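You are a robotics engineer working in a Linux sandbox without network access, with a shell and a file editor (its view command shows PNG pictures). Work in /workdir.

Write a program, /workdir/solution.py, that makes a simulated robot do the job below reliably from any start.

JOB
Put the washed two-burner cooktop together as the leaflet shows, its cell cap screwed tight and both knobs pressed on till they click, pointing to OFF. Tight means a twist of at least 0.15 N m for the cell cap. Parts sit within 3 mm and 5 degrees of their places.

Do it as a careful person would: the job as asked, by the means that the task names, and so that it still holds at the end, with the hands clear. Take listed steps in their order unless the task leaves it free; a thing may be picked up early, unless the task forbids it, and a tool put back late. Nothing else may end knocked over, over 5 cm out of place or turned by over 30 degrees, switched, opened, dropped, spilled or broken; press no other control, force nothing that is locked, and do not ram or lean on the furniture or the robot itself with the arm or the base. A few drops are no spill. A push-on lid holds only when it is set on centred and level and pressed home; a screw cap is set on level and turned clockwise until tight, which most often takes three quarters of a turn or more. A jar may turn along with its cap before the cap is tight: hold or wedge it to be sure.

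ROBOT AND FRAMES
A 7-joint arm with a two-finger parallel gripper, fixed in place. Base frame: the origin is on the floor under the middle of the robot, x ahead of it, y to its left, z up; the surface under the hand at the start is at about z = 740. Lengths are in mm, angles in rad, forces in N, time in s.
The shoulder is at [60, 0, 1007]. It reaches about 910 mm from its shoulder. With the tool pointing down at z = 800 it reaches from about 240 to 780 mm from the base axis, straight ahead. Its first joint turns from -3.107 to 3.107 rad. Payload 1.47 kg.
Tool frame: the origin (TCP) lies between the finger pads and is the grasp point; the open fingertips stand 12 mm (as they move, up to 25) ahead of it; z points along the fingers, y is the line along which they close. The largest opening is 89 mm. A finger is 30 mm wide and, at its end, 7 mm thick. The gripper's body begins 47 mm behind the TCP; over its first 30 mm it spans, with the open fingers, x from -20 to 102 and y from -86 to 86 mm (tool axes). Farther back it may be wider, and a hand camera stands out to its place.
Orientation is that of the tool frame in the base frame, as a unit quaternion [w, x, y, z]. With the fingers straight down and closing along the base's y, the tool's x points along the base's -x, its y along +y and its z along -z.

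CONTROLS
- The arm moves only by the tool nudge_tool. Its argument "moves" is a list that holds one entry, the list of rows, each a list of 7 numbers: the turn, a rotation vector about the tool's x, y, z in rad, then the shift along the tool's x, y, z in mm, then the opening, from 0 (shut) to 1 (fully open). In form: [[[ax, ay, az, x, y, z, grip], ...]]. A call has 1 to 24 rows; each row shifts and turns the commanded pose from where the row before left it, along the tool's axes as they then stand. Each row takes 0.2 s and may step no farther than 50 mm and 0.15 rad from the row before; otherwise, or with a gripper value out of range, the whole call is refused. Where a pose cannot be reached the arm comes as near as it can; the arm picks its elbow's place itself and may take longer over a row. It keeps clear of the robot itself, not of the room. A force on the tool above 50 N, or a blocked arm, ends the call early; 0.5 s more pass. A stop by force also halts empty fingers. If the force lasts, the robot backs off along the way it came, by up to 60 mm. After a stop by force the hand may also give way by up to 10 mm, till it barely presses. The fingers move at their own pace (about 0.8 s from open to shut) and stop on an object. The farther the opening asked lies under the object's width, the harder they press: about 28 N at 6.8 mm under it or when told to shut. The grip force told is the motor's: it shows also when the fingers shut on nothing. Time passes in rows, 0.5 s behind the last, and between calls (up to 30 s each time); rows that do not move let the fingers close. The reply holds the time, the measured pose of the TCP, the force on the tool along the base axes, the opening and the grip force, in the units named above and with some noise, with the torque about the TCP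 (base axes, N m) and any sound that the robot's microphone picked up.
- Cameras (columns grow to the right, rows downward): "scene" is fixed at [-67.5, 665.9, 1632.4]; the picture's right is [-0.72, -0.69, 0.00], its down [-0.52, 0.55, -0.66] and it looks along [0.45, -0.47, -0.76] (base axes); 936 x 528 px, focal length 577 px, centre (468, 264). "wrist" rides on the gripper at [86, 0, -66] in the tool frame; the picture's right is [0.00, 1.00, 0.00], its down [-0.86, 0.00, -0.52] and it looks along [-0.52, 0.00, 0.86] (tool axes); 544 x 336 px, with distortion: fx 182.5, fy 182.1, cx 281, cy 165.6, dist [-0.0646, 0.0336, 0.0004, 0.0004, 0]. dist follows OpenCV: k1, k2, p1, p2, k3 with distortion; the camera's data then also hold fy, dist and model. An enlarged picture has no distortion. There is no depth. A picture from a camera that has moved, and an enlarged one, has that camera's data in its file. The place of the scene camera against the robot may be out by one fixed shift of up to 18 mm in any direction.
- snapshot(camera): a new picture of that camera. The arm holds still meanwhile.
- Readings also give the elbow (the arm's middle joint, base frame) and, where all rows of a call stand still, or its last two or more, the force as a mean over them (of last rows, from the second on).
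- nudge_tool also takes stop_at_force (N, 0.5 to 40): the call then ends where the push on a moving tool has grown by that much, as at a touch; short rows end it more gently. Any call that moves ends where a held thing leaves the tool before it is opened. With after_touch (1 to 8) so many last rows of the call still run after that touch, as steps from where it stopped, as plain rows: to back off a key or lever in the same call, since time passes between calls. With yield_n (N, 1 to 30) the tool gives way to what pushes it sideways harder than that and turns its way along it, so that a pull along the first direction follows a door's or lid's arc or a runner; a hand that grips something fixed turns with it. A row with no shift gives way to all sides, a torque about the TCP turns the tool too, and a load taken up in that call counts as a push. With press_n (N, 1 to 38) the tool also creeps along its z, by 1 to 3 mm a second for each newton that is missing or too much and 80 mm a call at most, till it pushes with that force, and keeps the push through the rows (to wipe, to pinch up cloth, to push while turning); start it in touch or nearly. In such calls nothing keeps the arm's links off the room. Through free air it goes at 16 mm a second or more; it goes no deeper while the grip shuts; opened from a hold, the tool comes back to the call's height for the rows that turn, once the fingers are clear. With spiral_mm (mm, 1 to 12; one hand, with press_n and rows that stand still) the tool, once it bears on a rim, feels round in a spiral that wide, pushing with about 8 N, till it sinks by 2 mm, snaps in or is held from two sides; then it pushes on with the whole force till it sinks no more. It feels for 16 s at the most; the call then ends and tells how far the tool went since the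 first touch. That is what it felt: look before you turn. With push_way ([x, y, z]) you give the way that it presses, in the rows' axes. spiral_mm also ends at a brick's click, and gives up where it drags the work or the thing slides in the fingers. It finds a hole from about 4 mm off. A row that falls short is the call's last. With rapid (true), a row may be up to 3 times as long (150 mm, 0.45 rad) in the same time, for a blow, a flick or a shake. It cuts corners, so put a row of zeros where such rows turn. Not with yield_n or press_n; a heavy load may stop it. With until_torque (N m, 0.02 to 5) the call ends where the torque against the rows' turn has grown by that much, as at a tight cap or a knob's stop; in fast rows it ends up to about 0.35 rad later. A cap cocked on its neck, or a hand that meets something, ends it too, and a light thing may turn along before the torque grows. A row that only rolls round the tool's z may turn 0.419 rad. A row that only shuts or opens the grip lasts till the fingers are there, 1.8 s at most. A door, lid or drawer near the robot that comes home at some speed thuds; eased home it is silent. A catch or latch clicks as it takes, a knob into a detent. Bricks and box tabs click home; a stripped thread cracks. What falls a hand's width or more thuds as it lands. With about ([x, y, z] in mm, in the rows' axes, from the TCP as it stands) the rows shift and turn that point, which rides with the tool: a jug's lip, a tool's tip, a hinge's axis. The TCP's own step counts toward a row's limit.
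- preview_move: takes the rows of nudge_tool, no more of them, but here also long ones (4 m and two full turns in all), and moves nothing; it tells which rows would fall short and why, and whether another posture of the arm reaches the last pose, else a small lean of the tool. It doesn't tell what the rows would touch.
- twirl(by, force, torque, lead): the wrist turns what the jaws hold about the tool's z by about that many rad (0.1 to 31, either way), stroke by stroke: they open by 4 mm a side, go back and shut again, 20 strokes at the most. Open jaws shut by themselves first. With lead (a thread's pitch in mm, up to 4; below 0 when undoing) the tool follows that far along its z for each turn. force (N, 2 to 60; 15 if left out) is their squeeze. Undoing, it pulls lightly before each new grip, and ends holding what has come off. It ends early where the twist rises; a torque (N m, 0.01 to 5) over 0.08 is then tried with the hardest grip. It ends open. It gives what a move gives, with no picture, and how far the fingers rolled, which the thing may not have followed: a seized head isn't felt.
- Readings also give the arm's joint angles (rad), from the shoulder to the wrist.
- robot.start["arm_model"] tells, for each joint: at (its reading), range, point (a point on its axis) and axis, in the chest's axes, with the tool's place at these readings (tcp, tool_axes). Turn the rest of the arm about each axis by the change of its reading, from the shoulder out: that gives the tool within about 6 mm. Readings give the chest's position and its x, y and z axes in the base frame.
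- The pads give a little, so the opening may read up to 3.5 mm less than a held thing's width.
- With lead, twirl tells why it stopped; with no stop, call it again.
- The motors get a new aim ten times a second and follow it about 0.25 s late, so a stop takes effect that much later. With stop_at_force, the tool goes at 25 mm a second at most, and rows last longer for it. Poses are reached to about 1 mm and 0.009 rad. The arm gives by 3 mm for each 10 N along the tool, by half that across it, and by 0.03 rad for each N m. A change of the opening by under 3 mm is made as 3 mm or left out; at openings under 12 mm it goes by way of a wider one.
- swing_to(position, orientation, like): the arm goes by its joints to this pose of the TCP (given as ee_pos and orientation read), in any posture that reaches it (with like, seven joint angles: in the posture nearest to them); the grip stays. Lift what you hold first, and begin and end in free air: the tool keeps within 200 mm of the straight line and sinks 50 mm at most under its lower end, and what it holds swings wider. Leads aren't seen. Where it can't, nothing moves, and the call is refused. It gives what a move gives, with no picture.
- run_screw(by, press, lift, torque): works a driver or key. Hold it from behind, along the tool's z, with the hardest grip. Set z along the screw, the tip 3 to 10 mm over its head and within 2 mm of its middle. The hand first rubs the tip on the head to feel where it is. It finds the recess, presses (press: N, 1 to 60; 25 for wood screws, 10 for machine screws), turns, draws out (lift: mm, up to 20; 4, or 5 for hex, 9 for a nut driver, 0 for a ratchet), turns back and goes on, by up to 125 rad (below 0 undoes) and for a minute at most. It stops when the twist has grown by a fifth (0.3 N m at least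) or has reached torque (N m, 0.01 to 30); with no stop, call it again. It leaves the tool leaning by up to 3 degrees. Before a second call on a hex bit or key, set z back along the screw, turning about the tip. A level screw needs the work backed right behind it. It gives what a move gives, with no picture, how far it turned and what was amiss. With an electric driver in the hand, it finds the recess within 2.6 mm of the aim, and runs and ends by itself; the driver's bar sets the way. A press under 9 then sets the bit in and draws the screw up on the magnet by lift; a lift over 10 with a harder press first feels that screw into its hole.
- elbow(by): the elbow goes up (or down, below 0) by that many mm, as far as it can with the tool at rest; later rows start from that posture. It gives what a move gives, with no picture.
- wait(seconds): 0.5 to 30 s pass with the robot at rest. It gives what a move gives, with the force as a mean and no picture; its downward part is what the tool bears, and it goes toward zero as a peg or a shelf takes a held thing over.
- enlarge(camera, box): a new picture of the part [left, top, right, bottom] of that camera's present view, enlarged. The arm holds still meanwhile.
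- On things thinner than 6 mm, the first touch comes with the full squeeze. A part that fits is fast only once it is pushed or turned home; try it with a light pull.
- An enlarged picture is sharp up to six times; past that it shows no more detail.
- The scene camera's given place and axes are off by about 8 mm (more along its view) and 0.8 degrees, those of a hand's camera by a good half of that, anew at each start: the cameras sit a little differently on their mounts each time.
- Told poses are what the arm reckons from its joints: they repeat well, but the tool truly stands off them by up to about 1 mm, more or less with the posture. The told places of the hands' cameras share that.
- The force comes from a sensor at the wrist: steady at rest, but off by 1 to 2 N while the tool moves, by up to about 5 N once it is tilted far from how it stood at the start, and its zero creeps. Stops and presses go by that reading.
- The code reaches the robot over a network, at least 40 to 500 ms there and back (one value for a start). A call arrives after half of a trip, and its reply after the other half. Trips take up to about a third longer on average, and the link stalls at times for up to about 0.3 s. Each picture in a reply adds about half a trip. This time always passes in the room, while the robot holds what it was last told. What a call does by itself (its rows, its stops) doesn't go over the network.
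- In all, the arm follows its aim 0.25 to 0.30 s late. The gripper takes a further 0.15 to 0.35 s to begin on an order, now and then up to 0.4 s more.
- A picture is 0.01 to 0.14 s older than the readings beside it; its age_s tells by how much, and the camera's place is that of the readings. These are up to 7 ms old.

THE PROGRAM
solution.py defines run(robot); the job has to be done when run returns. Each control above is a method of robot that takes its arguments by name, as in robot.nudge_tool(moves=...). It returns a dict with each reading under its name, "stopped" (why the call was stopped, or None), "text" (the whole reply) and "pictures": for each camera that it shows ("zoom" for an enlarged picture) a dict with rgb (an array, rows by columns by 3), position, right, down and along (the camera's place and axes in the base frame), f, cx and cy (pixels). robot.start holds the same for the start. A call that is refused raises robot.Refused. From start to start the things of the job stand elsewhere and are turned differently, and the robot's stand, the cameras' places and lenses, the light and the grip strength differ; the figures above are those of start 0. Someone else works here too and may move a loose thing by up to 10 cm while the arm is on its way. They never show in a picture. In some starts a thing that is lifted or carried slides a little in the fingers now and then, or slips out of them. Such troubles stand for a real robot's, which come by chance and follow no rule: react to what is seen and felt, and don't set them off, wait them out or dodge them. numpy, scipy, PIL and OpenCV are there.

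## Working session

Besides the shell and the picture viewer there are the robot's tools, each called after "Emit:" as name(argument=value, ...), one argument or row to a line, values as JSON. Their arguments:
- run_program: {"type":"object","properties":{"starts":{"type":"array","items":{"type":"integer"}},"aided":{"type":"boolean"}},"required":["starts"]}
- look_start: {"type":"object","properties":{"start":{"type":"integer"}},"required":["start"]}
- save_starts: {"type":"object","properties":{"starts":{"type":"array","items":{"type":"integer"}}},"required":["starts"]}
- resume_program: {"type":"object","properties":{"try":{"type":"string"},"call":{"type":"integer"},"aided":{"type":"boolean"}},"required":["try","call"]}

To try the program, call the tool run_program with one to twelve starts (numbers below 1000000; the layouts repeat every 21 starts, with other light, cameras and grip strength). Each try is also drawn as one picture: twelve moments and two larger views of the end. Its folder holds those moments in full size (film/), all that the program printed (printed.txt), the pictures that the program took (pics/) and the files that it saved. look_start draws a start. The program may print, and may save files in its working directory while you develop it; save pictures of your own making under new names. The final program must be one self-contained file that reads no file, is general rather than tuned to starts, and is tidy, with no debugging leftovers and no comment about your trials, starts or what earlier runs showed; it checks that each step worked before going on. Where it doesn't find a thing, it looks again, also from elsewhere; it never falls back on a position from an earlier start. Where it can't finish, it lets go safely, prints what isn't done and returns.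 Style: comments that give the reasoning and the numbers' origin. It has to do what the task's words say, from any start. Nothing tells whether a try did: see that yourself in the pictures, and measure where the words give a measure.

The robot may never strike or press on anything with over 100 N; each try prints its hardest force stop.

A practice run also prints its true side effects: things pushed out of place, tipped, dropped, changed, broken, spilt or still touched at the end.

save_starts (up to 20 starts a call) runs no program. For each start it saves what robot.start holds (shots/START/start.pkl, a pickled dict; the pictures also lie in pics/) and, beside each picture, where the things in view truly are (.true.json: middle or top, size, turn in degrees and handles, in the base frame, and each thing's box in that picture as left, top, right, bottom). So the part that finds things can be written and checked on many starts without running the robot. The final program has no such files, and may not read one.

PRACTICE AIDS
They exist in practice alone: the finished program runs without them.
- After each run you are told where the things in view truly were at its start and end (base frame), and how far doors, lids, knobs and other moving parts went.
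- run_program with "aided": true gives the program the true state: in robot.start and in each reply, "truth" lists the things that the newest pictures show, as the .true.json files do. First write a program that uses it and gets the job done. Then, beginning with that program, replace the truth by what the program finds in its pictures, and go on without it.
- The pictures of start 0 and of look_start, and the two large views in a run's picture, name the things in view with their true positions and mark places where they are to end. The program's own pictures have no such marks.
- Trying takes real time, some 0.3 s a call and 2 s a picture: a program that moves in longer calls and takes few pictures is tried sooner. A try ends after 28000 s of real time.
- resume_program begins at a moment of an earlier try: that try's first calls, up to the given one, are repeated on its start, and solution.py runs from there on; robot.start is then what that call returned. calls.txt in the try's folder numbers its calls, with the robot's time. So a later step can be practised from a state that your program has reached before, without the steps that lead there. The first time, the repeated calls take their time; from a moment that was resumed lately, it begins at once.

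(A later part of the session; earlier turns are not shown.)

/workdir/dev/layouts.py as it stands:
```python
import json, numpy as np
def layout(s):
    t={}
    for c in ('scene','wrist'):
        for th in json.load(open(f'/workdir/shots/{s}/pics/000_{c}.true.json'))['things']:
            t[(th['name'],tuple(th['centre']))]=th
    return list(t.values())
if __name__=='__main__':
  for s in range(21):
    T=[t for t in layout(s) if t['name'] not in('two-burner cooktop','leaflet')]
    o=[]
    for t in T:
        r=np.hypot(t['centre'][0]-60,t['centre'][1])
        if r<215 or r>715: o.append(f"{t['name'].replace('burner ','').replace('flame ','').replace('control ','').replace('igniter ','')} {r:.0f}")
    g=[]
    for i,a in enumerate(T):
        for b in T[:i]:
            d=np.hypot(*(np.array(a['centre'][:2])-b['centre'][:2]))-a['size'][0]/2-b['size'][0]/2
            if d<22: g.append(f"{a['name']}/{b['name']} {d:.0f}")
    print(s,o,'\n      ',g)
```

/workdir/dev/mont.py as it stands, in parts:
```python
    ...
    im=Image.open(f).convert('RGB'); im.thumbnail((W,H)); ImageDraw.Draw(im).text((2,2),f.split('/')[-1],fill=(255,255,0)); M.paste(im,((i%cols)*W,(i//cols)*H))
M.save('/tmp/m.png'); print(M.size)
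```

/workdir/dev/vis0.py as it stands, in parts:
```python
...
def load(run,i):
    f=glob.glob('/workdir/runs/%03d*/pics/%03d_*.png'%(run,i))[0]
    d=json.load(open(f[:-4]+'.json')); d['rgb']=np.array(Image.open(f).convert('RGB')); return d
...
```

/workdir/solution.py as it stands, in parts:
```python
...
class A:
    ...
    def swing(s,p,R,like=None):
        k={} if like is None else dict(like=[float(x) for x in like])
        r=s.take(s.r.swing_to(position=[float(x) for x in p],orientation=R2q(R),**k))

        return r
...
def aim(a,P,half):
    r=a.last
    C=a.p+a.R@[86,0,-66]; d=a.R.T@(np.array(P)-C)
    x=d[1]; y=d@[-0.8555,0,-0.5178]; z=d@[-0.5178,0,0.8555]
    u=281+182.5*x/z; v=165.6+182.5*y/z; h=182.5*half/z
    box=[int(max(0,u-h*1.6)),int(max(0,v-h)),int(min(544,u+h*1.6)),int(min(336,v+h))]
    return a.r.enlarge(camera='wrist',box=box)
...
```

```bash
mkdir -p /workdir/src; cd /workdir/src; cat > a_geom.py <<'EOF'
"""Puts the two-burner cooktop together in the order of its leaflet.

Every part is found with the hand camera by laying a model of its edges over
enlarged pictures. The same fit tells how a part sits in the fingers and
whether it has ended on its seat. Lengths are in mm, angles in rad, and poses
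are 4 x 4 matrices in the base frame.
"""
import itertools

import cv2
import numpy as np
from scipy.optimize import least_squares
from scipy.spatial.transform import Rotation

X, Y, Z = np.eye(3)
TABLE_Z = 740.0                           # from the robot's description
SHOULDER = np.array([60.0, 0.0, 1007.0])  # likewise
MAX_OPENING = 88.8                        # as the open gripper reads


class Trouble(Exception):
    """A step did not work; the text says what was seen or felt."""


# ---------------------------------------------------------------- geometry

def turn(vector):
    return Rotation.from_rotvec(vector).as_matrix()


def turn_of(matrix):
    return Rotation.from_matrix(matrix).as_rotvec()


def frame(position=(0, 0, 0), axes=np.eye(3)):
    pose = np.eye(4)
    pose[:3, :3], pose[:3, 3] = axes, position
    return pose


def upright(position, yaw=0.0):
    return frame(position, turn(Z * yaw))


def shifted(pose, by):
    return frame(by) @ pose


def carry(pose, points):
    return points @ pose[:3, :3].T + pose[:3, 3]


def at(pose):
    return pose[:3, 3]


def yaw_of(pose):
    return np.arctan2(pose[1, 0] - pose[0, 1], pose[0, 0] + pose[1, 1])


def tilt_of(pose):
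    return np.arccos(np.clip(pose[2, 2], -1, 1))


def apart(a, b):
    """Level distance between two poses."""
    return np.linalg.norm(at(a)[:2] - at(b)[:2])


def heading(angle):
    return np.array([np.cos(angle), np.sin(angle), 0.0])


def bearing(point):
    """The direction of a point from the arm's first axis."""
    return np.arctan2(point[1] - SHOULDER[1], point[0] - SHOULDER[0])


def wrap(angle, period=2 * np.pi):
    return (angle + period / 2) % period - period / 2


def pointing_down(yaw, lean=0.0):
    """Tool axes: x (the camera's side) along yaw, and the fingers leaning
    toward that side about the closing line, which so stays level."""
    return turn(Z * yaw) @ np.diag([1.0, -1.0, -1.0]) @ turn(Y * lean)


def grid(reach, step, axes=(X, Y)):
    """Shifts of up to reach along each of the axes."""
    line = np.arange(-int(reach / step), int(reach / step) + 1) * step
    return np.array(list(itertools.product(line, repeat=len(axes)))) @ np.array(axes)


def crosses_box(points, eye, low, high):
    """Which of the sight lines from the points to the eye pass through a box."""
    way = eye - points
    way[np.abs(way) < 1e-9] = 1e-9
    a, b = (low - points) / way, (high - points) / way
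    enter, leave = np.minimum(a, b).max(1), np.maximum(a, b).min(1)
    return (enter < leave) & (leave > 0) & (enter < 1)


# ------------------------------------------------------------------ shapes

class Shape:
    """A turned body, given by its (radius, height) outline, with upright plates on it.

    The origin is the middle of its foot. `rims` are the outline's corners that
    show as edges. A plate is (direction, half thickness, outline); `marks` are
    printed lines.
    """
    CELL = 0.25  # mm; raster for the test of what the body hides

    def __init__(self, outline, rims, plates=(), marks=(), period=None):
        self.outline = np.array(outline, float)
        self.plates = [(heading(a), half, np.array(o, float)) for a, half, o in plates]
        self.period = period  # the turn after which it looks the same; None if round
        corners = np.vstack([self.outline] + [o for _, _, o in self.plates])
        self.radius, self.height = corners.max(0)
        self.spacing = self.radius / 16 + 0.3
        self.masks = [self._raster(o) for o in [self.outline] + [o for _, _, o in self.plates]]
        pieces = [self._circle(*self.outline[i]) for i in rims]
        pieces += [self._line(a, b) for a, b in marks]
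        for way, half, o in self.plates:
            for side in (-half, half):
                face = o[:, :1] * way + o[:, 1:] * Z + side * np.cross(Z, way)
                pieces += [self._line(a, b) for a, b in zip(face, np.roll(face, -1, 0))]
            top = o[o[:, 1] == o[:, 1].max()]
            for middle in top[:, :1] * way + top[:, 1:] * Z:
                across = half * np.cross(Z, way)
                pieces.append(self._line(middle - across, middle + across))
        self.fixed = np.vstack(pieces)
        ends = zip(self.outline, np.roll(self.outline, -1, 0))
        self.walls = [(a, b) for a, b in ends if a[0] > 0 and abs(a[0] - b[0]) < 0.5 and b[1] > a[1] + 3]

    def _raster(self, outline):
        size = np.array([self.height + 2, 2 * self.radius + 2]) / self.CELL
        mask = np.zeros(size.astype(int), np.uint8)
        cv2.fillPoly(mask, [np.round((outline + [self.radius + 1, 1]) / self.CELL).astype(np.int32)], 1)
        return cv2.erode(mask, np.ones((3, 3), np.uint8)) > 0

    def _circle(self, radius, height):
        angle = np.linspace(0, 2 * np.pi, max(16, int(2 * np.pi * radius / self.spacing)), endpoint=False)
        c, s, zero = np.cos(angle), np.sin(angle), 0 * angle
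        return np.c_[radius * c, radius * s, zero + height, -s, c, zero]

    def _line(self, a, b):
        a, b = np.array(a, float), np.array(b, float)
        length = np.linalg.norm(b - a)
        n = max(1, int(length / self.spacing))
        share = (np.arange(n)[:, None] + 0.5) / n
        return np.c_[a + share * (b - a), np.tile((b - a) / length, (n, 1))]

    def _filled(self, mask, u, z):
        rows = np.clip(np.round((z + 1) / self.CELL).astype(int), 0, mask.shape[0] - 1)
        cols = np.clip(np.round((u + self.radius + 1) / self.CELL).astype(int), 0, mask.shape[1] - 1)
        return mask[rows, cols]

    def hides(self, points, eye, first=0.5):
        """Which points (own axes) the body hides from the eye."""
        way = eye - points
        way /= np.linalg.norm(way, axis=1, keepdims=True)
        steps = np.geomspace(first + 8, 2.2 * self.radius + self.height, 36) - 8
        q = points[:, None] + way[:, None] * steps[:, None]
        solid = self._filled(self.masks[0], np.hypot(q[..., 0], q[..., 1]), q[..., 2])
        for (along, half, _), mask in zip(self.plates, self.masks[1:]):
            within = np.abs(q @ np.cross(Z, along)) < half - 0.2
            solid |= within & self._filled(mask, q @ along, q[..., 2])
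        return solid.any(1)

    def edges(self, eye):
        """Points and tangents of the edges that an eye (own axes) sees."""
        pieces = [self.fixed]
        distance, side = np.hypot(eye[0], eye[1]), np.arctan2(eye[1], eye[0])
        for a, b in self.walls:
            if distance > 1.2 * a[0]:
                for sign in (-1, 1):
                    way = heading(side + sign * np.arccos(a[0] / distance))
                    pieces.append(self._line(a[0] * way + a[1] * Z, b[0] * way + b[1] * Z))
        edges = np.vstack(pieces)
        edges = edges[~self.hides(edges[:, :3], eye)]
        return edges[:, :3], edges[:, 3:]


# All outlines were measured on enlarged hand-camera pictures, to about 0.2 mm.

def cup_shape(r, stem):
    return Shape([(0, 0), (stem, 0), (stem, 12), (r - 6, 13), (r, 20), (r, 32), (r - 3, 32),
                  (r - 4, 31), (r - 4, 25), (stem - 4.3, 25), (0, 25)], rims=[4, 5, 6, 7, 9])


def ring_shape(r, bore):
    return Shape([(bore, 0), (r - 6.4, 0), (r - 6.4, 6), (r, 6), (r, 16), (r - 1, 17),
                  (bore + 1, 17), (bore, 16)], rims=[3, 4, 5, 6, 7])


def cover_shape(r, spigot):
    return Shape([(0, 0), (spigot, 0), (spigot, 6), (r, 6), (r, 13), (r / 2, 14.5), (0, 15)], rims=[3, 4])


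def socket_shape(bore):
    return Shape([(bore, 0), (21, 0), (21, 16), (19, 18), (bore + 1.6, 18), (bore, 16.4)],
                 rims=[1, 2, 3, 4, 5])


PRONG = [(43, 66), (44, 60), (85, 53), (83, 14), (95, 10), (98, 52), (97, 66)]
POINTER = [(1, -1.8, 25), (15.5, -1.8, 25), (15.5, 1.8, 25), (1, 1.8, 25)]
SHAPES = {
    "cell": Shape([(0, 0), (13, 0), (13, 37), (13, 47), (12, 48), (3.5, 48), (3.5, 50), (0, 50)],
                  rims=[1, 2, 3, 4, 6]),
    "cap": Shape([(17.5, 0), (21, 0), (21, 20), (19, 22), (0, 22), (0, 19), (17.5, 19)], rims=[1, 2, 3]),
    "drip ring": Shape([(21.8, 0), (72, 0), (80, 16), (77, 16.3), (69.6, 2), (25, 2), (24.3, 7.5), (21.8, 7.5)],
                       rims=[2, 3, 4, 6, 7]),
    "large cup": cup_shape(28, 15),
    "small cup": cup_shape(22, 11),
    "large ring": ring_shape(30, 16),
    "small ring": ring_shape(24, 10),
    "large cover": cover_shape(29, 15.6),
    "small cover": cover_shape(23, 9.6),
    "pot stand": Shape([(82, 0), (87, 0), (87, 14), (82, 14)], rims=[0, 1, 2, 3], period=np.pi / 2,
                       plates=[(k * np.pi / 2, 2.5, PRONG) for k in range(4)]),
    "knob": Shape([(0, 0), (19, 0), (19, 7), (17, 9), (0, 9)], rims=[1, 2, 3], period=2 * np.pi,
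                  plates=[(0, 6.5, [(-17, 9), (17, 9), (16.8, 24.7), (-16.8, 24.7)])],
                  marks=list(zip(POINTER, POINTER[1:] + POINTER[:1]))),
    "large socket": socket_shape(15.4),
    "small socket": socket_shape(11.4),
    "holder": Shape([(13.6, 0), (17.2, 0), (17.2, 8), (16.2, 9), (14.6, 9), (13.6, 8)], rims=[1, 2, 3, 4, 5]),
    "spindle": Shape([(0, 0), (3, 0), (3, 11.8), (2, 14), (0, 14)], rims=[1, 2, 3]),
}
EOF
cat > b_vision.py <<'EOF'


# ------------------------------------------------------------------ vision

def edge_field(log_image):
    """Edge direction per pixel, as (cos, sin) of its double angle, of length 0 to 1.

    Anything well over the picture's grain counts alike, so that neither the
    light nor a glare spot outweighs the faint edges of a black part.
    """
    gx = cv2.Sobel(log_image, cv2.CV_32F, 1, 0, scale=1 / 8)
    gy = cv2.Sobel(log_image, cv2.CV_32F, 0, 1, scale=1 / 8)
    xx, xy, yy = (gx * gx).sum(2), (gx * gy).sum(2), (gy * gy).sum(2)
    power = xx + yy
    grain = max(np.sqrt(np.median(power[power > 0])), 0.004)
    return np.dstack([xx - yy, 2 * xy]) / (power + (3 * grain) ** 2)[..., None], grain


def sample(image, uv):
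    flat = uv.reshape(len(uv), -1, 2).astype(np.float32)
    values = cv2.remap(image, flat[..., 0], flat[..., 1], cv2.INTER_LINEAR, borderMode=cv2.BORDER_REPLICATE)
    return values.reshape(uv.shape[:-1] + image.shape[2:])


def told_pose(picture):
    u, _, vt = np.linalg.svd(np.c_[picture["right"], picture["down"], picture["along"]])
    return frame(picture["position"], u @ vt)


class View:
    """An enlarged (so undistorted) picture, and the boxes that stand in its way."""

    def __init__(self, picture, blinds=()):
        self.rgb = picture["rgb"]
        self.size = np.array(self.rgb.shape[1::-1])
        self.focal = picture["f"]
        self.centre = np.array([picture["cx"], picture["cy"]]) - 0.5
        self.told = self.camera = told_pose(picture)
        self.blinds = list(blinds)
        self.log = cv2.GaussianBlur(np.log(self.rgb.astype(np.float32) + 20), (0, 0), 0.9)
        self.field, self.grain = edge_field(self.log)

    def project(self, points):
        local = (points - at(self.camera)) @ self.camera[:3, :3]
        return self.centre + self.focal * local[..., :2] / np.maximum(local[..., 2:], 1.0)

    def scale(self, point):
        """Pixels per mm at a point."""
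        return self.focal / max((point - at(self.camera)) @ self.camera[:3, 2], 1.0)

    def sees(self, points):
        uv = self.project(points)
        free = ((uv > 2) & (uv < self.size - 3)).all(1)
        for pose, low, high in self.blinds:
            back = np.linalg.inv(pose)
            free &= ~crosses_box(carry(back, points), carry(back, at(self.camera)), low, high)
        return free

    def edges(self, shape, pose, above=-1.0):
        """The shape's edge points in view, their normals in the picture, and their share of all."""
        points, tangents = shape.edges(carry(np.linalg.inv(pose), at(self.camera)))
        high = points[:, 2] > above
        points, tangents = carry(pose, points[high]), tangents[high] @ pose[:3, :3].T
        free = self.sees(points)
        points, tangents = points[free], tangents[free]
        along = self.project(points + 0.1 * tangents) - self.project(points)
        along /= np.linalg.norm(along, axis=1, keepdims=True) + 1e-9
        return points, along[:, ::-1] * [1, -1], free.sum() / max(len(free), 1)

    def agreement(self, points, normals, field=None):
        """Per point, -1 to 1: is there an edge in the picture that runs the model's way?"""
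        double = np.c_[normals[:, 0] ** 2 - normals[:, 1] ** 2, 2 * normals[:, 0] * normals[:, 1]]
        return (sample(self.field if field is None else field, self.project(points)) * double).sum(-1)

    def nearest_edges(self, points, normals, reach):
        """Pixels from each point to the picture's edge along its normal, and a weight for each."""
        steps = np.arange(-np.ceil(reach) - 1, np.ceil(reach) + 1.1, 0.5)
        line = self.project(points)[:, None] + normals[:, None] * steps[:, None]
        along = normals[:, None, ::-1] * [1, -1]
        values = sum(sample(self.log, line + k * along) for k in (-1.5, 0, 1.5)) / 3
        slope = np.linalg.norm(values[:, 2:] - values[:, :-2], axis=2)
        before, middle, after = slope[:, :-2], slope[:, 1:-1], slope[:, 2:]
        steps = steps[2:-2]
        merit = (middle >= before) * (middle > after) * middle / (middle + 8 * self.grain)
        merit *= np.exp(-0.5 * (steps / reach) ** 2)
        i, k = np.arange(len(points)), merit.argmax(1)
        a, b, c = before[i, k], middle[i, k], after[i, k]
        offset = steps[k] + np.clip(0.25 * (a - c) / np.minimum(a - 2 * b + c, -1e-9), -0.5, 0.5)
        return offset, (merit.max(1) > 0) * b ** 2 / (b ** 2 + (5 * self.grain) ** 2)

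    def colour(self, points):
        free = self.sees(points)
        return np.median(sample(self.rgb, self.project(points[free])), 0) if free.any() else None


class Fit:
    """A shape laid over a view: how well its edges agree (0 to 1), and over how many mm."""

    def __init__(self, view, shape, pose, above=-1.0):
        self.pose = pose
        points, normals, self.seen = view.edges(shape, pose, above)
        self.match = self.evidence = 0.0
        if len(points) >= 12:
            self.match = float(view.agreement(points, normals).mean())
            # Chance alone lets about a quarter of any outline agree.
            self.evidence = (self.match - 0.25) * len(points) * shape.spacing


def search(view, shape, poses, shifts, blur, above=-1.0):
    """The best of the poses under the best of the shifts; edges may be off by blur mm."""
    field = cv2.GaussianBlur(view.field, (0, 0), max(0.5, blur * view.scale(at(poses[0]))))
    best = (-1.0, poses[0])
    for pose in poses:
        points, normals, _ = view.edges(shape, pose, above)
        if len(points) >= 12:
            thin = slice(None, None, 1 + len(points) // 160)
            scores = view.agreement(points[thin] + shifts[:, None], normals[thin], field).mean(1)
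            if scores.max() > best[0]:
                best = (scores.max(), shifted(pose, shifts[scores.argmax()]))
    return best[1]


def refine(view, shape, pose, slides, spins=(), above=-1.0, reaches=(1.0, 0.6, 0.35, 0.25, 0.25)):
    """Gauss-Newton fit of the shape's edges, free to slide along and spin about the given axes."""
    slides, spins = np.reshape(slides, (-1, 3)), np.reshape(spins, (-1, 3)) / shape.radius
    for reach in reaches:
        points, normals, _ = view.edges(shape, pose, above)
        if len(points) < 12:
            break
        pixels = max(reach * view.scale(at(pose)), 1.5)
        offset, weight = view.nearest_edges(points, normals, pixels)
        middle, uv = points.mean(0), view.project(points)
        ways = list(slides) + [np.cross(axis, points - middle) for axis in spins]
        slopes = np.array([((view.project(points + 0.1 * way) - uv) * normals).sum(1) * 10 for way in ways]).T
        step = np.zeros(len(ways))
        for _ in range(4):
            w = weight / (1 + ((offset - slopes @ step) / (0.4 * pixels)) ** 2)
            step = np.linalg.solve(slopes.T @ (slopes * w[:, None]) + 0.3 * np.eye(len(ways)), slopes.T @ (w * offset))
        spin = turn(step[len(slides):] @ spins)
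        pose = frame(middle + step[:len(slides)] @ slides - spin @ middle, spin) @ pose
    return Fit(view, shape, pose, above)


def settle_pointer(view, pose):
    """A knob's outline is the same both ways round: its pointer is the brighter half of the fin."""
    stripe = np.array([(x, 0, 25.0) for x in range(3, 14, 2)])
    ahead, behind = (view.colour(carry(pose, stripe * [sign, 1, 1])) for sign in (1, -1))
    if ahead is not None and behind is not None and behind.sum() > ahead.sum():
        return pose @ upright((0, 0, 0), np.pi)
    return pose


def fit_standing(view, kind, pose, reach, any_yaw=False, free_height=False, above=-1.0):
    """Fits a thing that stands upright within reach mm of a pose."""
    shape = SHAPES[kind]
    step = max(0.7, reach / 12, 0.8 / view.scale(at(pose)))
    poses = [pose]
    if shape.period and any_yaw:
        period = min(shape.period, np.pi)
        poses = [upright(at(pose), yaw) for yaw in np.arange(0, period, period / 24)]
    pose = search(view, shape, poses, grid(reach, step), 0.7 * step, above)
    if kind == "knob":
        pose = settle_pointer(view, pose)
    slides = (X, Y, Z) if free_height else (X, Y)
    return refine(view, shape, pose, slides, [Z] if shape.period else [], above, (2 * step, 1.0, 0.6, 0.35, 0.25, 0.25))


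# The circles (radius, height) by which each thing is first picked out from above.
CIRCLES = {
    "cell": [(13, 47)], "cap": [(21, 20)], "knob": [(19, 6)],
    "drip ring": [(80, 16)], "pot stand": [(87, 14), (82, 14)],
    "large cup": [(28, 32)], "small cup": [(22, 32)],
    "large ring": [(29.5, 16.5), (16.5, 16.5)], "small ring": [(23.5, 16.5), (10.5, 16.5)],
    "large cover": [(29, 13)], "small cover": [(23, 13)],
    "large socket": [(15.4, 16.4)], "small socket": [(11.4, 16.4)], "holder": [(17.2, 8)],
}
YELLOW_TOPS = {"cell": 8, "large ring": 23, "small ring": 17}  # radius of a yellow circle on the top


def right_colour(view, kind, pose):
    """Brass and the cell's top have far more red than blue; steel, enamel and the table have not."""
    radius = YELLOW_TOPS.get(kind, SHAPES[kind].radius * 0.5)
    height = SHAPES[kind].height - 1 if kind in YELLOW_TOPS or SHAPES[kind].radius < 40 else 2
    colour = view.colour(carry(pose, np.array([radius * heading(a) + height * Z for a in np.arange(24) / 3.82])))
    if colour is None:
        return False
    yellowness = (colour[0] - colour[2]) / (colour[0] + colour[2] + 20.0)
    return yellowness > 0.2 if kind in YELLOW_TOPS else yellowness < 0.3


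def spot(view, kinds, level, most=3):
    """Things of these kinds that stand on a level surface anywhere in a view, as (kind, Fit)."""
    eye = at(view.camera)
    corners = (np.array([[0, 0], [1, 0], [0, 1], [1, 1]]) * view.size - view.centre) / view.focal
    rays = np.c_[corners, np.ones(4)] @ view.camera[:3, :3].T
    ground = eye[:2] + rays[:, :2] * ((level - eye[2]) / np.minimum(rays[:, 2], -0.2))[:, None]
    low, high = np.maximum(ground.min(0), eye[:2] - 600), np.minimum(ground.max(0), eye[:2] + 600)
    pitch = max(0.7, (high - low).max() / 700)
    xs, ys = np.meshgrid(np.arange(low[0], high[0], pitch), np.arange(low[1], high[1], pitch))
    uv = view.project(np.dstack([xs, ys, 0 * xs + level]))
    field = edge_field(sample(view.log, uv))[0] * ((uv > 2) & (uv < view.size - 3)).all(2)[..., None]
    found = []
    for kind in kinds:
        # Drawn on the surface, a raised circle is still one, scaled about the point under the camera.
        grow = (eye[2] - level) / (eye[2] - level - CIRCLES[kind][0][1])
        radii = [radius * grow / pitch for radius, _ in CIRCLES[kind]]
        half = int(max(radii)) + 4
        u, v = np.meshgrid(np.arange(-half, half + 1.0), np.arange(-half, half + 1.0))
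        ring = sum(np.exp(-0.5 * (np.hypot(u, v) - radius) ** 2) for radius in radii)
        ring /= ring.sum() * (u * u + v * v + 1e-9)
        score = cv2.filter2D(field[..., 0], -1, ring * (u * u - v * v), borderType=cv2.BORDER_CONSTANT)
        score += cv2.filter2D(field[..., 1], -1, ring * 2 * u * v, borderType=cv2.BORDER_CONSTANT)
        for _ in range(most):
            row, col = np.unravel_index(score.argmax(), score.shape)
            if score[row, col] < 0.25:
                break
            cv2.circle(score, (int(col), int(row)), int(15 / pitch), 0, -1)
            middle = eye[:2] + (np.array([xs[row, col], ys[row, col]]) - eye[:2]) / grow
            pose = frame([*middle, level])
            if right_colour(view, kind, pose):
                fit = fit_standing(view, kind, pose, 3.0, any_yaw=True)
                if fit.match > 0.35 and fit.seen > 0.5:
                    found.append((kind, fit))
    return found
EOF
cat > c_arm.py <<'EOF'


# --------------------------------------------------------------------- arm

def fingertip(width):
    """How far the tips stand ahead of the TCP: 12 mm when open, up to 25 on their 55 mm links."""
    return np.sqrt(55.0 ** 2 - (35.5 - (MAX_OPENING - width) / 2) ** 2) - 30.0


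def finger_boxes(width):
    """Pads and their links in the tool frame, as (low, high) corners."""
    boxes = []
    for low, high in (((-15, 0, -25), (15, 13, fingertip(width))), ((-19, -2, -75), (19, 42, -20))):
        for side in (1, -1):
            corners = (np.array([low, high]) + Y * width / 2) * [1, side, 1]
            boxes.append((corners.min(0), corners.max(0)))
    return boxes


def hand_points(width):
    """Points on the outside of the fingers, their links, the body and the camera (tool frame)."""
    fingers = [(x, side * (width / 2 + y), z) for side in (1, -1) for x in (-15, 0, 15)
               for y, z in ((0, fingertip(width)), (7, fingertip(width)), (13, -5), (28, -25), (42, -45))]
    body = [(x, y, -47) for x in (-20, 20) for y in range(-86, 87, 43)]
    camera = [(x, y, -47) for x in (50, 76, 102) for y in (-25, 0, 25)] + [(115, y, -75) for y in (-25, 25)]
    return np.array(fingers + body + camera, float)


def polar(pose):
    """A tool pose as the arm sees it: bearing, radius, height, lean (2) and the last joint's roll."""
    side = bearing(at(pose))
    axes = turn(-Z * side) @ pose[:3, :3]
    hinge = np.cross(-Z, axes[:, 2])
    lean = hinge * np.arccos(np.clip(-axes[2, 2], -1, 1)) / max(np.linalg.norm(hinge), 1e-9)
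    x = turn(-lean) @ axes[:, 0]
    radius = np.linalg.norm((at(pose) - SHOULDER)[:2])
    return np.array([side, radius, pose[2, 3], lean[0], lean[1], np.arctan2(x[1], x[0])])


def from_polar(side, radius, height, lean_x, lean_y, roll):
    position = SHOULDER * [1, 1, 0] + radius * heading(side) + height * Z
    return frame(position, turn(Z * side) @ turn([lean_x, lean_y, 0]) @ pointing_down(roll))


def within_reach(pose):
    """By the arm model, the wrist lies 247 mm behind the TCP and 76 mm off the tool's axis,
    at most 649 mm from the shoulder; the last joint turns by 3.05 rad either way."""
    z = pose[:3, 2]
    flange = at(pose) - 247 * z
    outward = heading(bearing(flange))
    offset = outward - (outward @ z) * z
    stretch = np.linalg.norm(flange - 76 * offset / np.linalg.norm(offset) - SHOULDER)
    return 125 < stretch < 641 and abs(polar(pose)[5]) < 2.9


class Arm:
    """Moves the tool to poses of the base frame and takes calibrated pictures."""

    def __init__(self, robot):
        self.robot = robot
        self.opening = 1.0
        self.lens = robot.start["pictures"]["wrist"]
        self.aim = None
        self.note(robot.start)
        self.mount = np.linalg.inv(self.pose) @ told_pose(self.lens)
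        self.camera_shift = np.zeros(3)  # of the told camera places against the told tool places
        self.camera_error = np.eye(4)    # of the camera on its mount

    def note(self, reply, aim=None):
        """Takes in a reply. Rows go on from the last aim, unless the arm was kept from it."""
        w, x, y, z = reply["orientation"]
        self.pose = frame(reply["ee_pos"], Rotation.from_quat([x, y, z, w]).as_matrix())
        self.width = reply["gripper_width"]
        self.force = np.array(reply["force"])
        self.reply = reply
        reached = aim is not None and not reply["stopped"] and np.linalg.norm(at(aim) - at(self.pose)) < 2.5
        self.aim = aim if reached else self.pose
        return reply

    def rows(self, poses):
        steps = [np.linalg.inv(a) @ b for a, b in zip([self.aim] + poses, poses)]
        return [[*map(float, turn_of(s[:3, :3])), *map(float, at(s)), self.opening] for s in steps]

    def follow(self, poses, **options):
        """Runs through the poses; False if the arm was stopped on the way."""
        while poses:
            part, poses = poses[:24], poses[24:]
            if self.note(self.robot.nudge_tool(moves=[self.rows(part)], **options), part[-1])["stopped"]:
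                return False
        return True

    @staticmethod
    def path(start, goal, pace, swing=0.14):
        """Poses on an arc round the arm's axis, which keeps clear of its column and
        never winds the last joint through its gap. It starts and ends gently."""
        a, b = polar(start), polar(goal)
        change = np.abs(b - a)
        length = np.linalg.norm([change[0] * max(a[1], b[1]), change[1], change[2]])
        if length < 100:
            shares = np.linspace(0, 1, 5)
            poses = [from_polar(*(a + s * (b - a))) for s in shares]
        else:
            poses = [from_polar(*(a + s * (b - a))) for s in np.linspace(0, 1, 9)]
        angle = sum(np.linalg.norm(turn_of(p[:3, :3].T @ q[:3, :3])) for p, q in zip(poses, poses[1:]))
        n = int(np.ceil(max(length / pace, 1.05 * angle / swing, 1)))
        speeds = np.r_[0.3, 0.7, np.ones(n - 2), 0.7, 0.3] if n > 2 else np.ones(n)
        poses = []
        for share in np.cumsum(speeds) / speeds.sum():
            pose = from_polar(*(a + share * (b - a)))
            if length < 100:
                pose[:3, 3] = at(start) + share * (at(goal) - at(start))
            poses.append(pose)
        return poses

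    def move(self, goal, pace=40.0, **options):
        return self.follow(self.path(self.aim, goal, pace), **options)

    def route(self, goal, height, pace=40.0, swing=0.14):
        """Up to a height, across, and down to the goal."""
        stops = [self.aim]
        if self.aim[2, 3] < height - 1:
            stops.append(shifted(self.aim, Z * (height - self.aim[2, 3])))
        if goal[2, 3] < height - 1:
            stops.append(shifted(goal, Z * (height - goal[2, 3])))
        stops.append(goal)
        return [pose for a, b in zip(stops, stops[1:]) for pose in self.path(a, b, pace, swing)]

    def can_follow(self, poses):
        keep = np.unique(np.linspace(0, len(poses) - 1, 20).round().astype(int))
        try:
            reply = self.robot.preview_move(moves=[self.rows([poses[i] for i in keep])])
        except self.robot.Refused:
            return False
        return "would fall short" not in reply["text"]

    def grip(self, width):
        self.opening = float(np.clip(width / MAX_OPENING, 0, 1))
        self.follow([self.aim])

    def rest(self, seconds=0.5):
        return self.note(self.robot.wait(seconds=seconds), self.aim)

    def unwind(self, pose):
        """Swings to a pose in free air with the elbow straight up, the posture that reaches most."""
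        x, y, z, w = Rotation.from_matrix(pose[:3, :3]).as_quat()
        like = [float(bearing(at(pose))), -0.2, 0.0, 2.1, 0.0, 1.3, float(-polar(pose)[5])]
        self.note(self.robot.swing_to(position=at(pose).tolist(), orientation=[w, x, y, z], like=like), pose)

    def calibrated(self, told):
        return shifted(told, -self.camera_shift) @ self.camera_error

    def look(self, points):
        """An enlarged picture that takes in the points, or None if they are out of view."""
        local = carry(np.linalg.inv(self.pose @ self.mount @ self.camera_error), np.array(points))
        flat = local[:, :2] / np.maximum(local[:, 2:], 0.3 * np.linalg.norm(local, axis=1, keepdims=True))
        square = np.minimum((flat ** 2).sum(1, keepdims=True), 2.5)
        k1, k2 = self.lens["dist"][:2]
        uv = flat * (1 + k1 * square + k2 * square ** 2) * self.lens["f"] + [self.lens["cx"], self.lens["cy"]]
        size = np.array(self.lens["rgb"].shape[1::-1])
        low, high = np.clip(uv.min(0), 0, size), np.clip(uv.max(0), 0, size)
        if (high - low).min() < 4:
            return None
        half = size / 2 * max(((high - low) / size).max(), 1 / 6)  # no more detail past six times
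        middle = np.clip((low + high) / 2, half, size - half)
        box = [int(round(v)) for v in (*(middle - half), *(middle + half))]
        picture = self.robot.enlarge(camera="wrist", box=box)["pictures"]["zoom"]
        view = View(picture, [(self.pose, low, high) for low, high in finger_boxes(self.width)])
        view.camera = self.calibrated(view.told)
        view.tool = self.pose
        return view

    def look_at(self, pose, radius, height):
        rim = [radius * heading(a) + z * Z for a in np.arange(8) * np.pi / 4 for z in (0, height)]
        return self.look(carry(pose, np.array(rim)))
EOF
cat > /workdir/dev/t_survey.py <<'EOF'
import pickle
def run(robot):
    arm=Arm(robot); log=[]
    arm.unwind(frame([430,0,1100],pointing_down(0,0.54)))
    def shot(tag,c,rx,ry,side=0):
        v=arm.look(carry(upright(c,side),np.array([[a*rx,b*ry,0] for a in (-1,1) for b in (-1,1)])))
        log.append((tag,dict(rgb=v.rgb,f=v.focal,cx=v.centre[0]+.5,cy=v.centre[1]+.5,position=at(v.told),right=v.told[:3,0],down=v.told[:3,1],along=v.told[:3,2]),v.tool,arm.width))
    shot('top',[540,0,815],170,290)
    for side,r in [(0,270),(0.7,330),(1.25,560),(0.85,700),(0.5,720),(-0.5,720),(-0.85,700),(-1.25,560),(-0.7,330)]:
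        arm.move(from_polar(side,max(r-100,260),1090,0,-0.54,0)); 
        print(arm.reply['joint angles'],arm.reply['stopped'],at(arm.pose)-at(arm.aim))
        shot('t',SHOULDER*[1,1,0]+r*heading(side)+740*Z,190,300,side)
    pickle.dump(log,open('survey.pkl','wb'))
EOF
cat > /workdir/dev/build.sh <<'EOF'
#!/bin/bash
# build.sh [extra dev files appended]
cd /workdir; cat src/[a-z]_*.py "$@" > solution.py; python3 -c "import ast;ast.parse(open('/workdir/solution.py').read())"
EOF
chmod +x /workdir/dev/build.sh; cd /workdir; dev/build.sh dev/t_survey.py; python3 -c "import solution"
```

```text
(no output)
```

Emit:
run_program(
  starts=[2,5],
)

```text
start 2: the program ran to its end; ended at 29 s after 20 calls; force stops 0; side effects: none; picture: runs/010_start2/film.png
truly, at the start (base frame, mm): drip ring middle [645.0, 413.0, 748.0], turned 165.0 degrees; large burner cup middle [218.0, -8.0, 756.0], turned -180.0 degrees; large flame ring middle [309.0, 220.0, 748.0], turned 142.0 degrees; large flame cover middle [269.0, -209.0, 747.0], turned -176.0 degrees; pot stand middle [331.0, 423.0, 773.0], turned -42.0 degrees; drip ring middle [587.0, -458.0, 748.0], turned 171.0 degrees; small burner cup middle [312.0, 127.0, 756.0], turned 110.0 degrees; small flame ring middle [311.0, 6.0, 748.0], turned 26.0 degrees; small flame cover middle [213.0, 169.0, 747.0], turned 62.0 degrees; pot stand middle [356.0, -445.0, 773.0], turned -41.0 degrees; igniter cell middle [251.0, 632.0, 765.0], turned 46.0 degrees; control knob middle [336.0, 452.0, 753.0], turned -118.0 degrees; control knob middle [514.0, -622.0, 753.0], turned 77.0 degrees; cell cap middle [255.0, -614.0, 751.0], turned 159.0 degrees; two-burner cooktop middle [515.0, -15.0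, 786.0], turned -90.0 degrees
truly, at the end (base frame, mm): drip ring middle [645.0, 413.0, 748.0], turned 165.0 degrees; large burner cup middle [218.0, -8.0, 756.0], turned -180.0 degrees; large flame ring middle [309.0, 220.0, 748.0], turned 142.0 degrees; large flame cover middle [269.0, -209.0, 747.0], turned -176.0 degrees; pot stand middle [331.0, 423.0, 773.0], turned -42.0 degrees; drip ring middle [587.0, -458.0, 748.0], turned 171.0 degrees; small burner cup middle [312.0, 127.0, 756.0], turned 110.0 degrees; small flame ring middle [311.0, 6.0, 748.0], turned 26.0 degrees; small flame cover middle [213.0, 169.0, 747.0], turned 62.0 degrees; pot stand middle [356.0, -445.0, 773.0], turned -41.0 degrees; control knob middle [336.0, 452.0, 753.0], turned -118.0 degrees; control knob middle [514.0, -622.0, 753.0], turned 77.0 degrees; cell cap middle [255.0, -614.0, 751.0], turned 159.0 degrees; two-burner cooktop middle [515.0, -15.0, 786.0], turned -90.0 degrees
[0.0, -1.262, 0.0, 2.719, 0.0, 1.143, 0.0] None [ 0.4  0.3 -0.4]
[0.454, -1.272, 0.12, 2.709, 0.225, 1.175, -0.211] None [-0.05896869  0.00340132 -0.1       ]
[0.696, -0.513, 0.466, 2.32, 0.38, 0.773, -0.281] None [0.3517133 0.1670751 0.1      ]
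[0.387, 0.03, 0.466, 1.868, -0.01, 0.712, 0.002] None [1.11011247 0.13175692 0.6       ]
[0.218, 0.094, 0.291, 1.792, -0.045, 0.717, 0.033] None [ 0.89881163 -0.44383393  0.6       ]
[-0.304, 0.093, -0.206, 1.792, 0.038, 0.719, -0.03] None [ 0.59881163  0.14383393 -0.4       ]
[-0.473, 0.024, -0.38, 1.869, 0.016, 0.712, -0.009] None [ 0.21011247 -0.13175692  0.5       ]
[-0.756, -0.508, -0.419, 2.334, -0.346, 0.752, 0.26] None [ 0.8517133  0.9329249 -0.4      ]
[-0.283, -1.297, -0.192, 2.702, -0.372, 1.218, 0.353] None [0.94103131 0.99659868 0.1       ]

start 5: the program ran to its end; ended at 29 s after 20 calls; force stops 0; side effects: none; picture: runs/010_start5/film.png
truly, at the start (base frame, mm): drip ring middle [638.0, 333.0, 748.0], turned -64.0 degrees; large burner cup middle [291.0, -221.0, 756.0], turned 15.0 degrees; large flame ring middle [300.0, 44.0, 748.0], turned 86.0 degrees; large flame cover middle [498.0, -460.0, 747.0], turned 90.0 degrees; pot stand middle [308.0, 468.0, 773.0], turned 88.0 degrees; drip ring middle [710.0, -527.0, 748.0], turned -171.0 degrees; small burner cup middle [287.0, -300.0, 756.0], turned 18.0 degrees; small flame ring middle [230.0, -47.0, 748.0], turned 175.0 degrees; small flame cover middle [319.0, 172.0, 747.0], turned 116.0 degrees; pot stand middle [297.0, -584.0, 773.0], turned 6.0 degrees; igniter cell middle [458.0, 543.0, 765.0], turned 89.0 degrees; control knob middle [338.0, 323.0, 753.0], turned -91.0 degrees; control knob middle [328.0, -433.0, 753.0], turned -140.0 degrees; cell cap middle [373.0, -725.0, 751.0], turned -114.0 degrees
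truly, at the end (base frame, mm): drip ring middle [638.0, 333.0, 748.0], turned -64.0 degrees; large burner cup middle [291.0, -221.0, 756.0], turned 15.0 degrees; large flame ring middle [300.0, 44.0, 748.0], turned 86.0 degrees; large flame cover middle [498.0, -460.0, 747.0], turned 90.0 degrees; pot stand middle [308.0, 468.0, 773.0], turned 88.0 degrees; drip ring middle [710.0, -527.0, 748.0], turned -171.0 degrees; small burner cup middle [287.0, -300.0, 756.0], turned 18.0 degrees; small flame ring middle [230.0, -47.0, 748.0], turned 175.0 degrees; small flame cover middle [319.0, 172.0, 747.0], turned 116.0 degrees; pot stand middle [297.0, -584.0, 773.0], turned 6.0 degrees; igniter cell middle [458.0, 543.0, 765.0], turned 89.0 degrees; control knob middle [338.0, 323.0, 753.0], turned -91.0 degrees; control knob middle [328.0, -433.0, 753.0], turned -140.0 degrees; cell cap middle [373.0, -725.0, 751.0], turned -114.0 degrees; two-burner cooktop middle [515.0, -115.0, 786.0], turned -90.0 degrees
[0.0, -1.264, 0.0, 2.719, -0.002, 1.145, 0.002] None [ 0.2 -0.1 -0.4]
[0.454, -1.269, 0.124, 2.707, 0.223, 1.175, -0.206] None [ 0.64103131  0.40340132 -0.2       ]
[0.7, -0.517, 0.466, 2.323, 0.38, 0.766, -0.281] None [-0.0482867  0.4670751  0.7      ]
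[0.389, 0.026, 0.464, 1.869, -0.016, 0.712, 0.005] None [ 0.51011247 -0.06824308 -0.1       ]
[0.218, 0.096, 0.291, 1.787, -0.038, 0.724, 0.023] None [ 0.89881163 -0.34383393  0.5       ]
[-0.304, 0.094, -0.206, 1.789, 0.038, 0.724, -0.026] None [ 0.29881163  0.14383393 -0.4       ]
[-0.473, 0.023, -0.38, 1.876, 0.012, 0.705, -0.007] None [ 0.21011247  0.56824308 -0.2       ]
[-0.752, -0.508, -0.422, 2.33, -0.342, 0.754, 0.253] None [0.9517133 0.4329249 0.2      ]
[-0.283, -1.297, -0.194, 2.702, -0.37, 1.22, 0.358] None [0.84103131 0.99659868 0.4       ]
```

```bash
cd /workdir; cat > dev/o_survey.py <<'EOF'
import sys,pickle,glob,time; sys.path[:0]=['/workdir','/workdir/dev']
exec(''.join(open(f).read() for f in sorted(glob.glob('/workdir/src/[abc]_*.py'))))
from layouts import layout
from PIL import Image
np.set_printoptions(precision=1,suppress=True)
short=lambda n:n.replace('burner ','').replace('flame ','').replace('control ','').replace('igniter ','').replace('cell cap','cap')
PARTS=[k for k in CIRCLES if 'socket' not in k and k!='holder']
run=sys.argv[1]; s=int(run.split('start')[1]); T=layout(s%21)
log=pickle.load(open(f'/workdir/runs/{run}/survey.pkl','rb')); ims=[]
for i,(tag,pic,tool,w) in enumerate(log):
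    v=View(pic,[(tool,a,b) for a,b in finger_boxes(w)]); t=time.time()
    F=spot(v,['large socket','small socket','holder'],815) if tag=='top' else spot(v,PARTS,740)
    im=v.rgb.copy(); o=[]
    for k,f in sorted(F,key=lambda x:-x[1].evidence):
        th=min(T,key=lambda t:np.hypot(*(np.array(t['centre'][:2])-at(f.pose)[:2]))); d=np.hypot(*(np.array(th['centre'][:2])-at(f.pose)[:2]))
        ok=short(th['name'])==k and d<15
        o.append(f"{'*' if ok else ''}{k}{'' if ok else '@'+(short(th['name']) if d<15 else str(at(f.pose)[:2]))} {f.match:.2f}/{f.evidence:.0f}")
        if ok or tag=='top':
            for u in v.project(v.edges(SHAPES[k],f.pose)[0])[::2]: im[int(round(u[1])),int(round(u[0]))]=(255,0,0)
    print(i,round(time.time()-t,1),'; '.join(o)); ims.append(im)
ims=ims[:9]
Image.fromarray(np.vstack([np.hstack(ims[i:i+3]) for i in range(0,9,3)])).save('/tmp/m.png')
EOF
python3 dev/o_survey.py 010_start5; python3 dev/o_survey.py 010_start2
```

```text
0 0.4 large socket@[534.4  54.1] 0.86/331; holder@[534.4  55.6] 0.91/293; large socket@[608.6 -92.9] 0.79/293; small socket@[ 534.4 -246.1] 0.81/277; small socket@[534.1  54. ] 0.78/257; holder@[611.3 -94.5] 0.80/246; large socket@[ 534.2 -245.8] 0.65/218; holder@[ 530.  -250.9] 0.59/152; small socket@[609.1 269.2] 0.52/110
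1 1.1 *large ring 0.98/483; *small ring 0.97/369; large cup@large ring 0.64/248; *large cup 0.68/239; small ring@large ring 0.71/232; large cover@large ring 0.98/197; small cup@large cup 0.57/161; *small cover 0.83/133; large cover@large cup 0.79/128; cap@large ring 0.61/126; cap@large cup 0.60/126; small cover@large cup 0.74/113; knob@large ring 0.46/97; small cup@small cover 0.42/83; knob@large cup 0.35/39
2 1.9 *pot stand 0.64/533; *large ring 0.94/466; *pot stand 0.56/459; drip ring@pot stand 0.59/397; drip ring@[307.  450.9] 0.49/288; drip ring@pot stand 0.49/273; *knob 0.80/247; large cup@small cover 0.64/240; small cup@knob 0.68/214; small ring@large ring 0.64/200; cap@knob 0.81/196; small cup@[297.9  62.6] 0.59/168; cap@[295.8  59.1] 0.62/130; cap@small cover 0.63/128; *small cover 0.82/119; knob@large ring 0.51/117; small cover@knob 0.75/114; small cover@large ring 0.72/107; large cover@small cover 0.66/104; small cup@small cover 0.42/82; knob@small cover 0.39/64
3 1.3 *pot stand 0.74/1281; *pot stand 0.46/541; pot stand@[299.1 481.1] 0.44/488; drip ring@pot stand 0.52/451; drip ring@pot stand 0.48/395; drip ring@pot stand 0.46/349; *cell 0.83/207; *knob 0.68/194; small cup@[124.  408.3] 0.62/184; small cup@[327.9 338.9] 0.59/170; cap@[330.7 336.7] 0.69/157; cap@[122.  404.2] 0.69/155; large cup@[117. 414.] 0.42/110; large cup@knob 0.48/91; knob@[121.3 403.2] 0.43/83; small cover@[118.6 406.2] 0.60/80; small cover@knob 0.57/73; large cover@[112.6 411.2] 0.51/72; small cover@cell 0.49/56; large cover@knob 0.55/54
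4 1.2 *drip ring 0.80/930; drip ring@[640.9 348.8] 0.63/647; drip ring@[648.4 344.1] 0.59/582; pot stand@drip ring 0.43/409; pot stand@drip ring 0.43/396; pot stand@drip ring 0.37/295; small cup@drip ring 0.72/237; large cup@drip ring 0.59/220; *cell 0.86/212; cap@drip ring 0.85/211; knob@drip ring 0.56/136; small cup@cell 0.48/116; small cover@drip ring 0.75/114; large cover@drip ring 0.64/112; knob@drip ring 0.41/71; large cup@[558.1 279.8] 0.43/62
5 1.2 *drip ring 0.86/1038; *drip ring 0.66/703; drip ring@[643.6 349.6] 0.61/603; small cup@drip ring 0.79/238; cap@drip ring 0.94/189; large cup@drip ring 0.54/157; knob@drip ring 0.55/134; small cover@drip ring 0.83/109; knob@cell 0.44/74; large cover@drip ring 0.59/68; cap@cell 0.39/40; small cover@[688.4 137.3] 0.41/36
6 1.3 *drip ring 0.77/810; pot stand@drip ring 0.46/415; drip ring@[ 726.5 -522.3] 0.51/394; pot stand@drip ring 0.41/334; drip ring@[ 715.7 -510.2] 0.44/308; small cup@drip ring 0.71/229; cap@drip ring 0.83/206; large cup@[ 510.9 -450.4] 0.55/197; small cup@[ 784.7 -245.6] 0.60/174; *large cover 0.81/156; small cup@[ 796.8 -319.9] 0.56/155; knob@[ 793.3 -244.3] 0.55/136; knob@[ 806.5 -318.9] 0.55/135; large cup@drip ring 0.45/130; knob@drip ring 0.54/126; cap@[ 787.9 -245.3] 0.59/121; cap@[ 800.3 -318.9] 0.58/117; small cover@drip ring 0.70/104; small cover@[ 796.3 -242. ] 0.67/97; small cover@[ 808.7 -318.8] 0.66/95; large cup@[ 790.1 -325.9] 0.37/77; large cover@drip ring 0.50/70; large cover@[ 793.  -323.5] 0.48/65
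7 1.4 *pot stand 0.68/885; *drip ring 0.83/774; *drip ring 0.64/551; pot stand@drip ring 0.47/373; drip ring@[ 314.7 -576.7] 0.49/357; large cup@[ 385.6 -714.5] 0.69/286; small cup@drip ring 0.75/250; *cap 0.89/227; cap@drip ring 0.85/213; small cup@cap 0.67/212; large cup@drip ring 0.57/207; large cup@large cover 0.51/148; *large cover 0.89/145; small cup@[ 387.2 -708.7] 0.53/141; knob@drip ring 0.56/135; small cover@cap 0.80/127; large cover@cap 0.69/124; large cover@drip ring 0.66/117; small cover@cap 0.76/117; small cover@drip ring 0.74/112; cap@[ 384.8 -713.5] 0.52/96; knob@cap 0.47/95; knob@cap 0.44/79
8 1.6 *pot stand 0.77/1368; drip ring@pot stand 0.54/490; *pot stand 0.42/441; drip ring@pot stand 0.46/362; drip ring@pot stand 0.44/324; *pot stand 0.36/296; *knob 0.78/241; large cup@large cover 0.57/208; small cup@knob 0.66/203; *large cover 0.95/199; cap@knob 0.77/183; large cup@[ 135.2 -443.9] 0.51/165; small cover@knob 0.72/106; large cover@[ 132.8 -442.4] 0.58/91; small cup@[ 130.6 -449.5] 0.43/88; large cup@[   8.2 -441.3] 0.49/84; cap@[ 129.2 -450.1] 0.47/78; small cover@[ 130.7 -448.2] 0.59/77; small cup@[ 130.4 -489.6] 0.38/63; cap@[ 128.4 -488.8] 0.42/58; small cover@[ 127.1 -490.6] 0.43/41
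9 1.1 *large cup 0.86/355; *small ring 0.96/320; *small cup 0.86/303; *knob 0.74/225; large cup@small cup 0.59/220; cap@small cup 0.84/207; large cover@large cup 0.98/169; small cup@large cup 0.60/166; small cover@small cup 0.98/165; cap@knob 0.60/124; knob@small cup 0.52/121; large cover@small cup 0.60/97; small cover@large cup 0.70/85; knob@large cup 0.38/59
0 0.4 large socket@[531.9 145. ] 0.83/317; large socket@[604.1  -3.7] 0.74/270; holder@[532.8 146.4] 0.83/262; small socket@[ 529.8 -153.7] 0.78/262; holder@[610.8  -4.7] 0.80/250; small socket@[530.5 139.6] 0.71/228; small socket@[605.7  -7. ] 0.68/210; large socket@[ 531.5 -158.9] 0.55/164; holder@[ 536.8 -157.5] 0.61/163
1 1.0 *large ring 0.92/457; *large cup 0.80/353; *small ring 0.96/353; *small cup 0.81/279; large ring@small ring 0.58/214; large cover@large cup 0.97/202; cap@small cup 0.76/181; small cover@small cup 0.96/161; small cup@large cup 0.52/136; small cover@large cup 0.69/101; cap@large ring 0.53/99; knob@small cup 0.45/92; knob@large ring 0.38/55
2 2.0 *pot stand 0.70/715; *large ring 0.94/425; *pot stand 0.51/407; pot stand@[343.4 411.6] 0.44/301; *small ring 0.91/296; *small cup 0.82/282; large ring@small ring 0.65/232; drip ring@[329.8 407.2] 0.43/228; drip ring@pot stand 0.43/211; cap@small cup 0.77/181; large cup@large ring 0.54/169; large cup@[565.4 137.2] 0.50/162; large cover@large ring 0.93/160; small cover@small cup 0.95/156; small cup@small cover 0.56/153; small ring@large ring 0.55/149; cap@[582.5 138.3] 0.67/149; *small cover 0.91/148; cap@small cover 0.65/139; drip ring@pot stand 0.35/128; knob@small cup 0.50/112; knob@[589.1 134.9] 0.51/104; knob@large ring 0.44/88; large cover@[574.  137.6] 0.53/80
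3 1.9 *pot stand 0.74/1254; *pot stand 0.42/448; drip ring@pot stand 0.46/362; drip ring@pot stand 0.43/301; drip ring@pot stand 0.41/264; *knob 0.69/201; *cell 0.81/197; small cup@knob 0.49/121; cap@knob 0.55/105; small cover@knob 0.54/66; large cover@[ -5.  428.6] 0.65/62; cap@[125.9 411.2] 0.39/49; small cover@[ 84.8 412.7] 0.42/39
4 2.1 *drip ring 0.75/854; *drip ring 0.50/428; *drip ring 0.46/359; pot stand@drip ring 0.36/292; small cup@drip ring 0.71/230; *cell 0.83/206; cap@drip ring 0.83/204; large cup@drip ring 0.49/154; *knob 0.59/148; knob@drip ring 0.54/130; small cup@knob 0.56/120; cap@knob 0.67/117; small cover@drip ring 0.76/117; large cover@drip ring 0.49/68; large cover@[258.8 525.6] 0.64/64; small cover@knob 0.56/56; large cover@[398.2 448.7] 0.42/48; large cup@[273.2 524.9] 0.38/44; small cover@[264.2 529.3] 0.54/43
5 1.9 *drip ring 0.80/931; drip ring@[662.2 410.2] 0.49/402; *drip ring 0.43/311; pot stand@drip ring 0.36/279; small cup@drip ring 0.73/240; cap@drip ring 0.87/217; knob@drip ring 0.53/126; small cover@drip ring 0.75/113; large cup@drip ring 0.39/87; large cover@[448.1 435.4] 0.64/65; small cover@[454.3 437.2] 0.58/50; large cup@[461.1 429.9] 0.37/43; large cover@drip ring 0.38/35
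6 2.0 *drip ring 0.87/1057; *drip ring 0.61/606; *drip ring 0.50/426; pot stand@drip ring 0.37/322; pot stand@drip ring 0.36/281; small cup@drip ring 0.71/231; small cup@[ 843.1 -269.4] 0.71/230; cap@drip ring 0.81/196; small cup@[ 828.1 -196.9] 0.61/181; cap@[ 847.1 -268.2] 0.72/164; cap@[ 832.5 -194.3] 0.62/132; knob@[ 851.2 -266.3] 0.55/132; knob@drip ring 0.53/125; small cover@drip ring 0.77/120; knob@[ 838.2 -193.3] 0.51/112; large cup@[ 817.9 -195. ] 0.41/102; small cover@[ 852.3 -267.3] 0.63/89; small cover@[ 841.3 -191.6] 0.56/71; large cover@[ 827.3 -188. ] 0.49/67; large cover@[ 859.6 -270.3] 0.43/50; large cover@[ 842.9 -272.2] 0.40/43
7 2.1 *drip ring 0.75/854; *pot stand 0.61/507; *drip ring 0.52/453; *drip ring 0.45/331; small cup@drip ring 0.74/242; *cap 0.89/228; *knob 0.74/219; small cup@cap 0.66/205; cap@drip ring 0.81/197; small cup@knob 0.64/194; cap@knob 0.74/175; large cup@cap 0.49/158; knob@drip ring 0.50/115; small cover@drip ring 0.73/109; small cover@cap 0.71/105; small cover@knob 0.62/85; large cover@cap 0.53/78; large cup@[ 355.9 -719.1] 0.36/73; knob@[ 241.3 -621.7] 0.41/66; large cover@[ 350.6 -731.2] 0.46/59
8 2.0 *pot stand 0.75/1332; drip ring@pot stand 0.49/403; *pot stand 0.39/377; *pot stand 0.39/365; drip ring@pot stand 0.43/303; drip ring@pot stand 0.40/261; small cup@cap 0.67/213; *cap 0.85/211; large cup@cap 0.53/184; *knob 0.73/179; small cover@cap 0.89/145; small cup@[ 490.4 -618.1] 0.51/100; cap@[ 495.4 -622.6] 0.52/71; small cover@knob 0.63/63; large cover@[ 309.8 -422.3] 0.47/61; knob@[  81.8 -412.1] 0.38/57; knob@cap 0.36/49; cap@[ 122.7 -411.8] 0.38/46; small cover@[ 124.8 -409.4] 0.43/41; large cover@cap 0.39/39; large cover@[ 127.8 -403.4] 0.36/28
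9 2.0 *pot stand 0.79/734; *pot stand 0.59/465; drip ring@pot stand 0.50/256; drip ring@pot stand 0.52/249; drip ring@pot stand 0.44/186; *small ring 0.67/175; *large cover 0.93/160; large cup@large cover 0.52/157; large cup@[ 556.4 -150.8] 0.45/128; small cup@[ 565.8 -143.5] 0.50/125; large ring@small ring 0.47/113; cap@[ 569.9 -148.1] 0.53/100; cap@[ 567.2 -152.8] 0.51/94; large cover@[ 566.8 -149. ] 0.55/86; small cup@[ 553.9 -152. ] 0.42/86; small cover@[ 569.  -149.5] 0.61/82; knob@[ 578.4 -142.4] 0.39/59; knob@[ 254.9 -214.5] 0.37/56; small cover@[ 583.6 -138.9] 0.47/51
```

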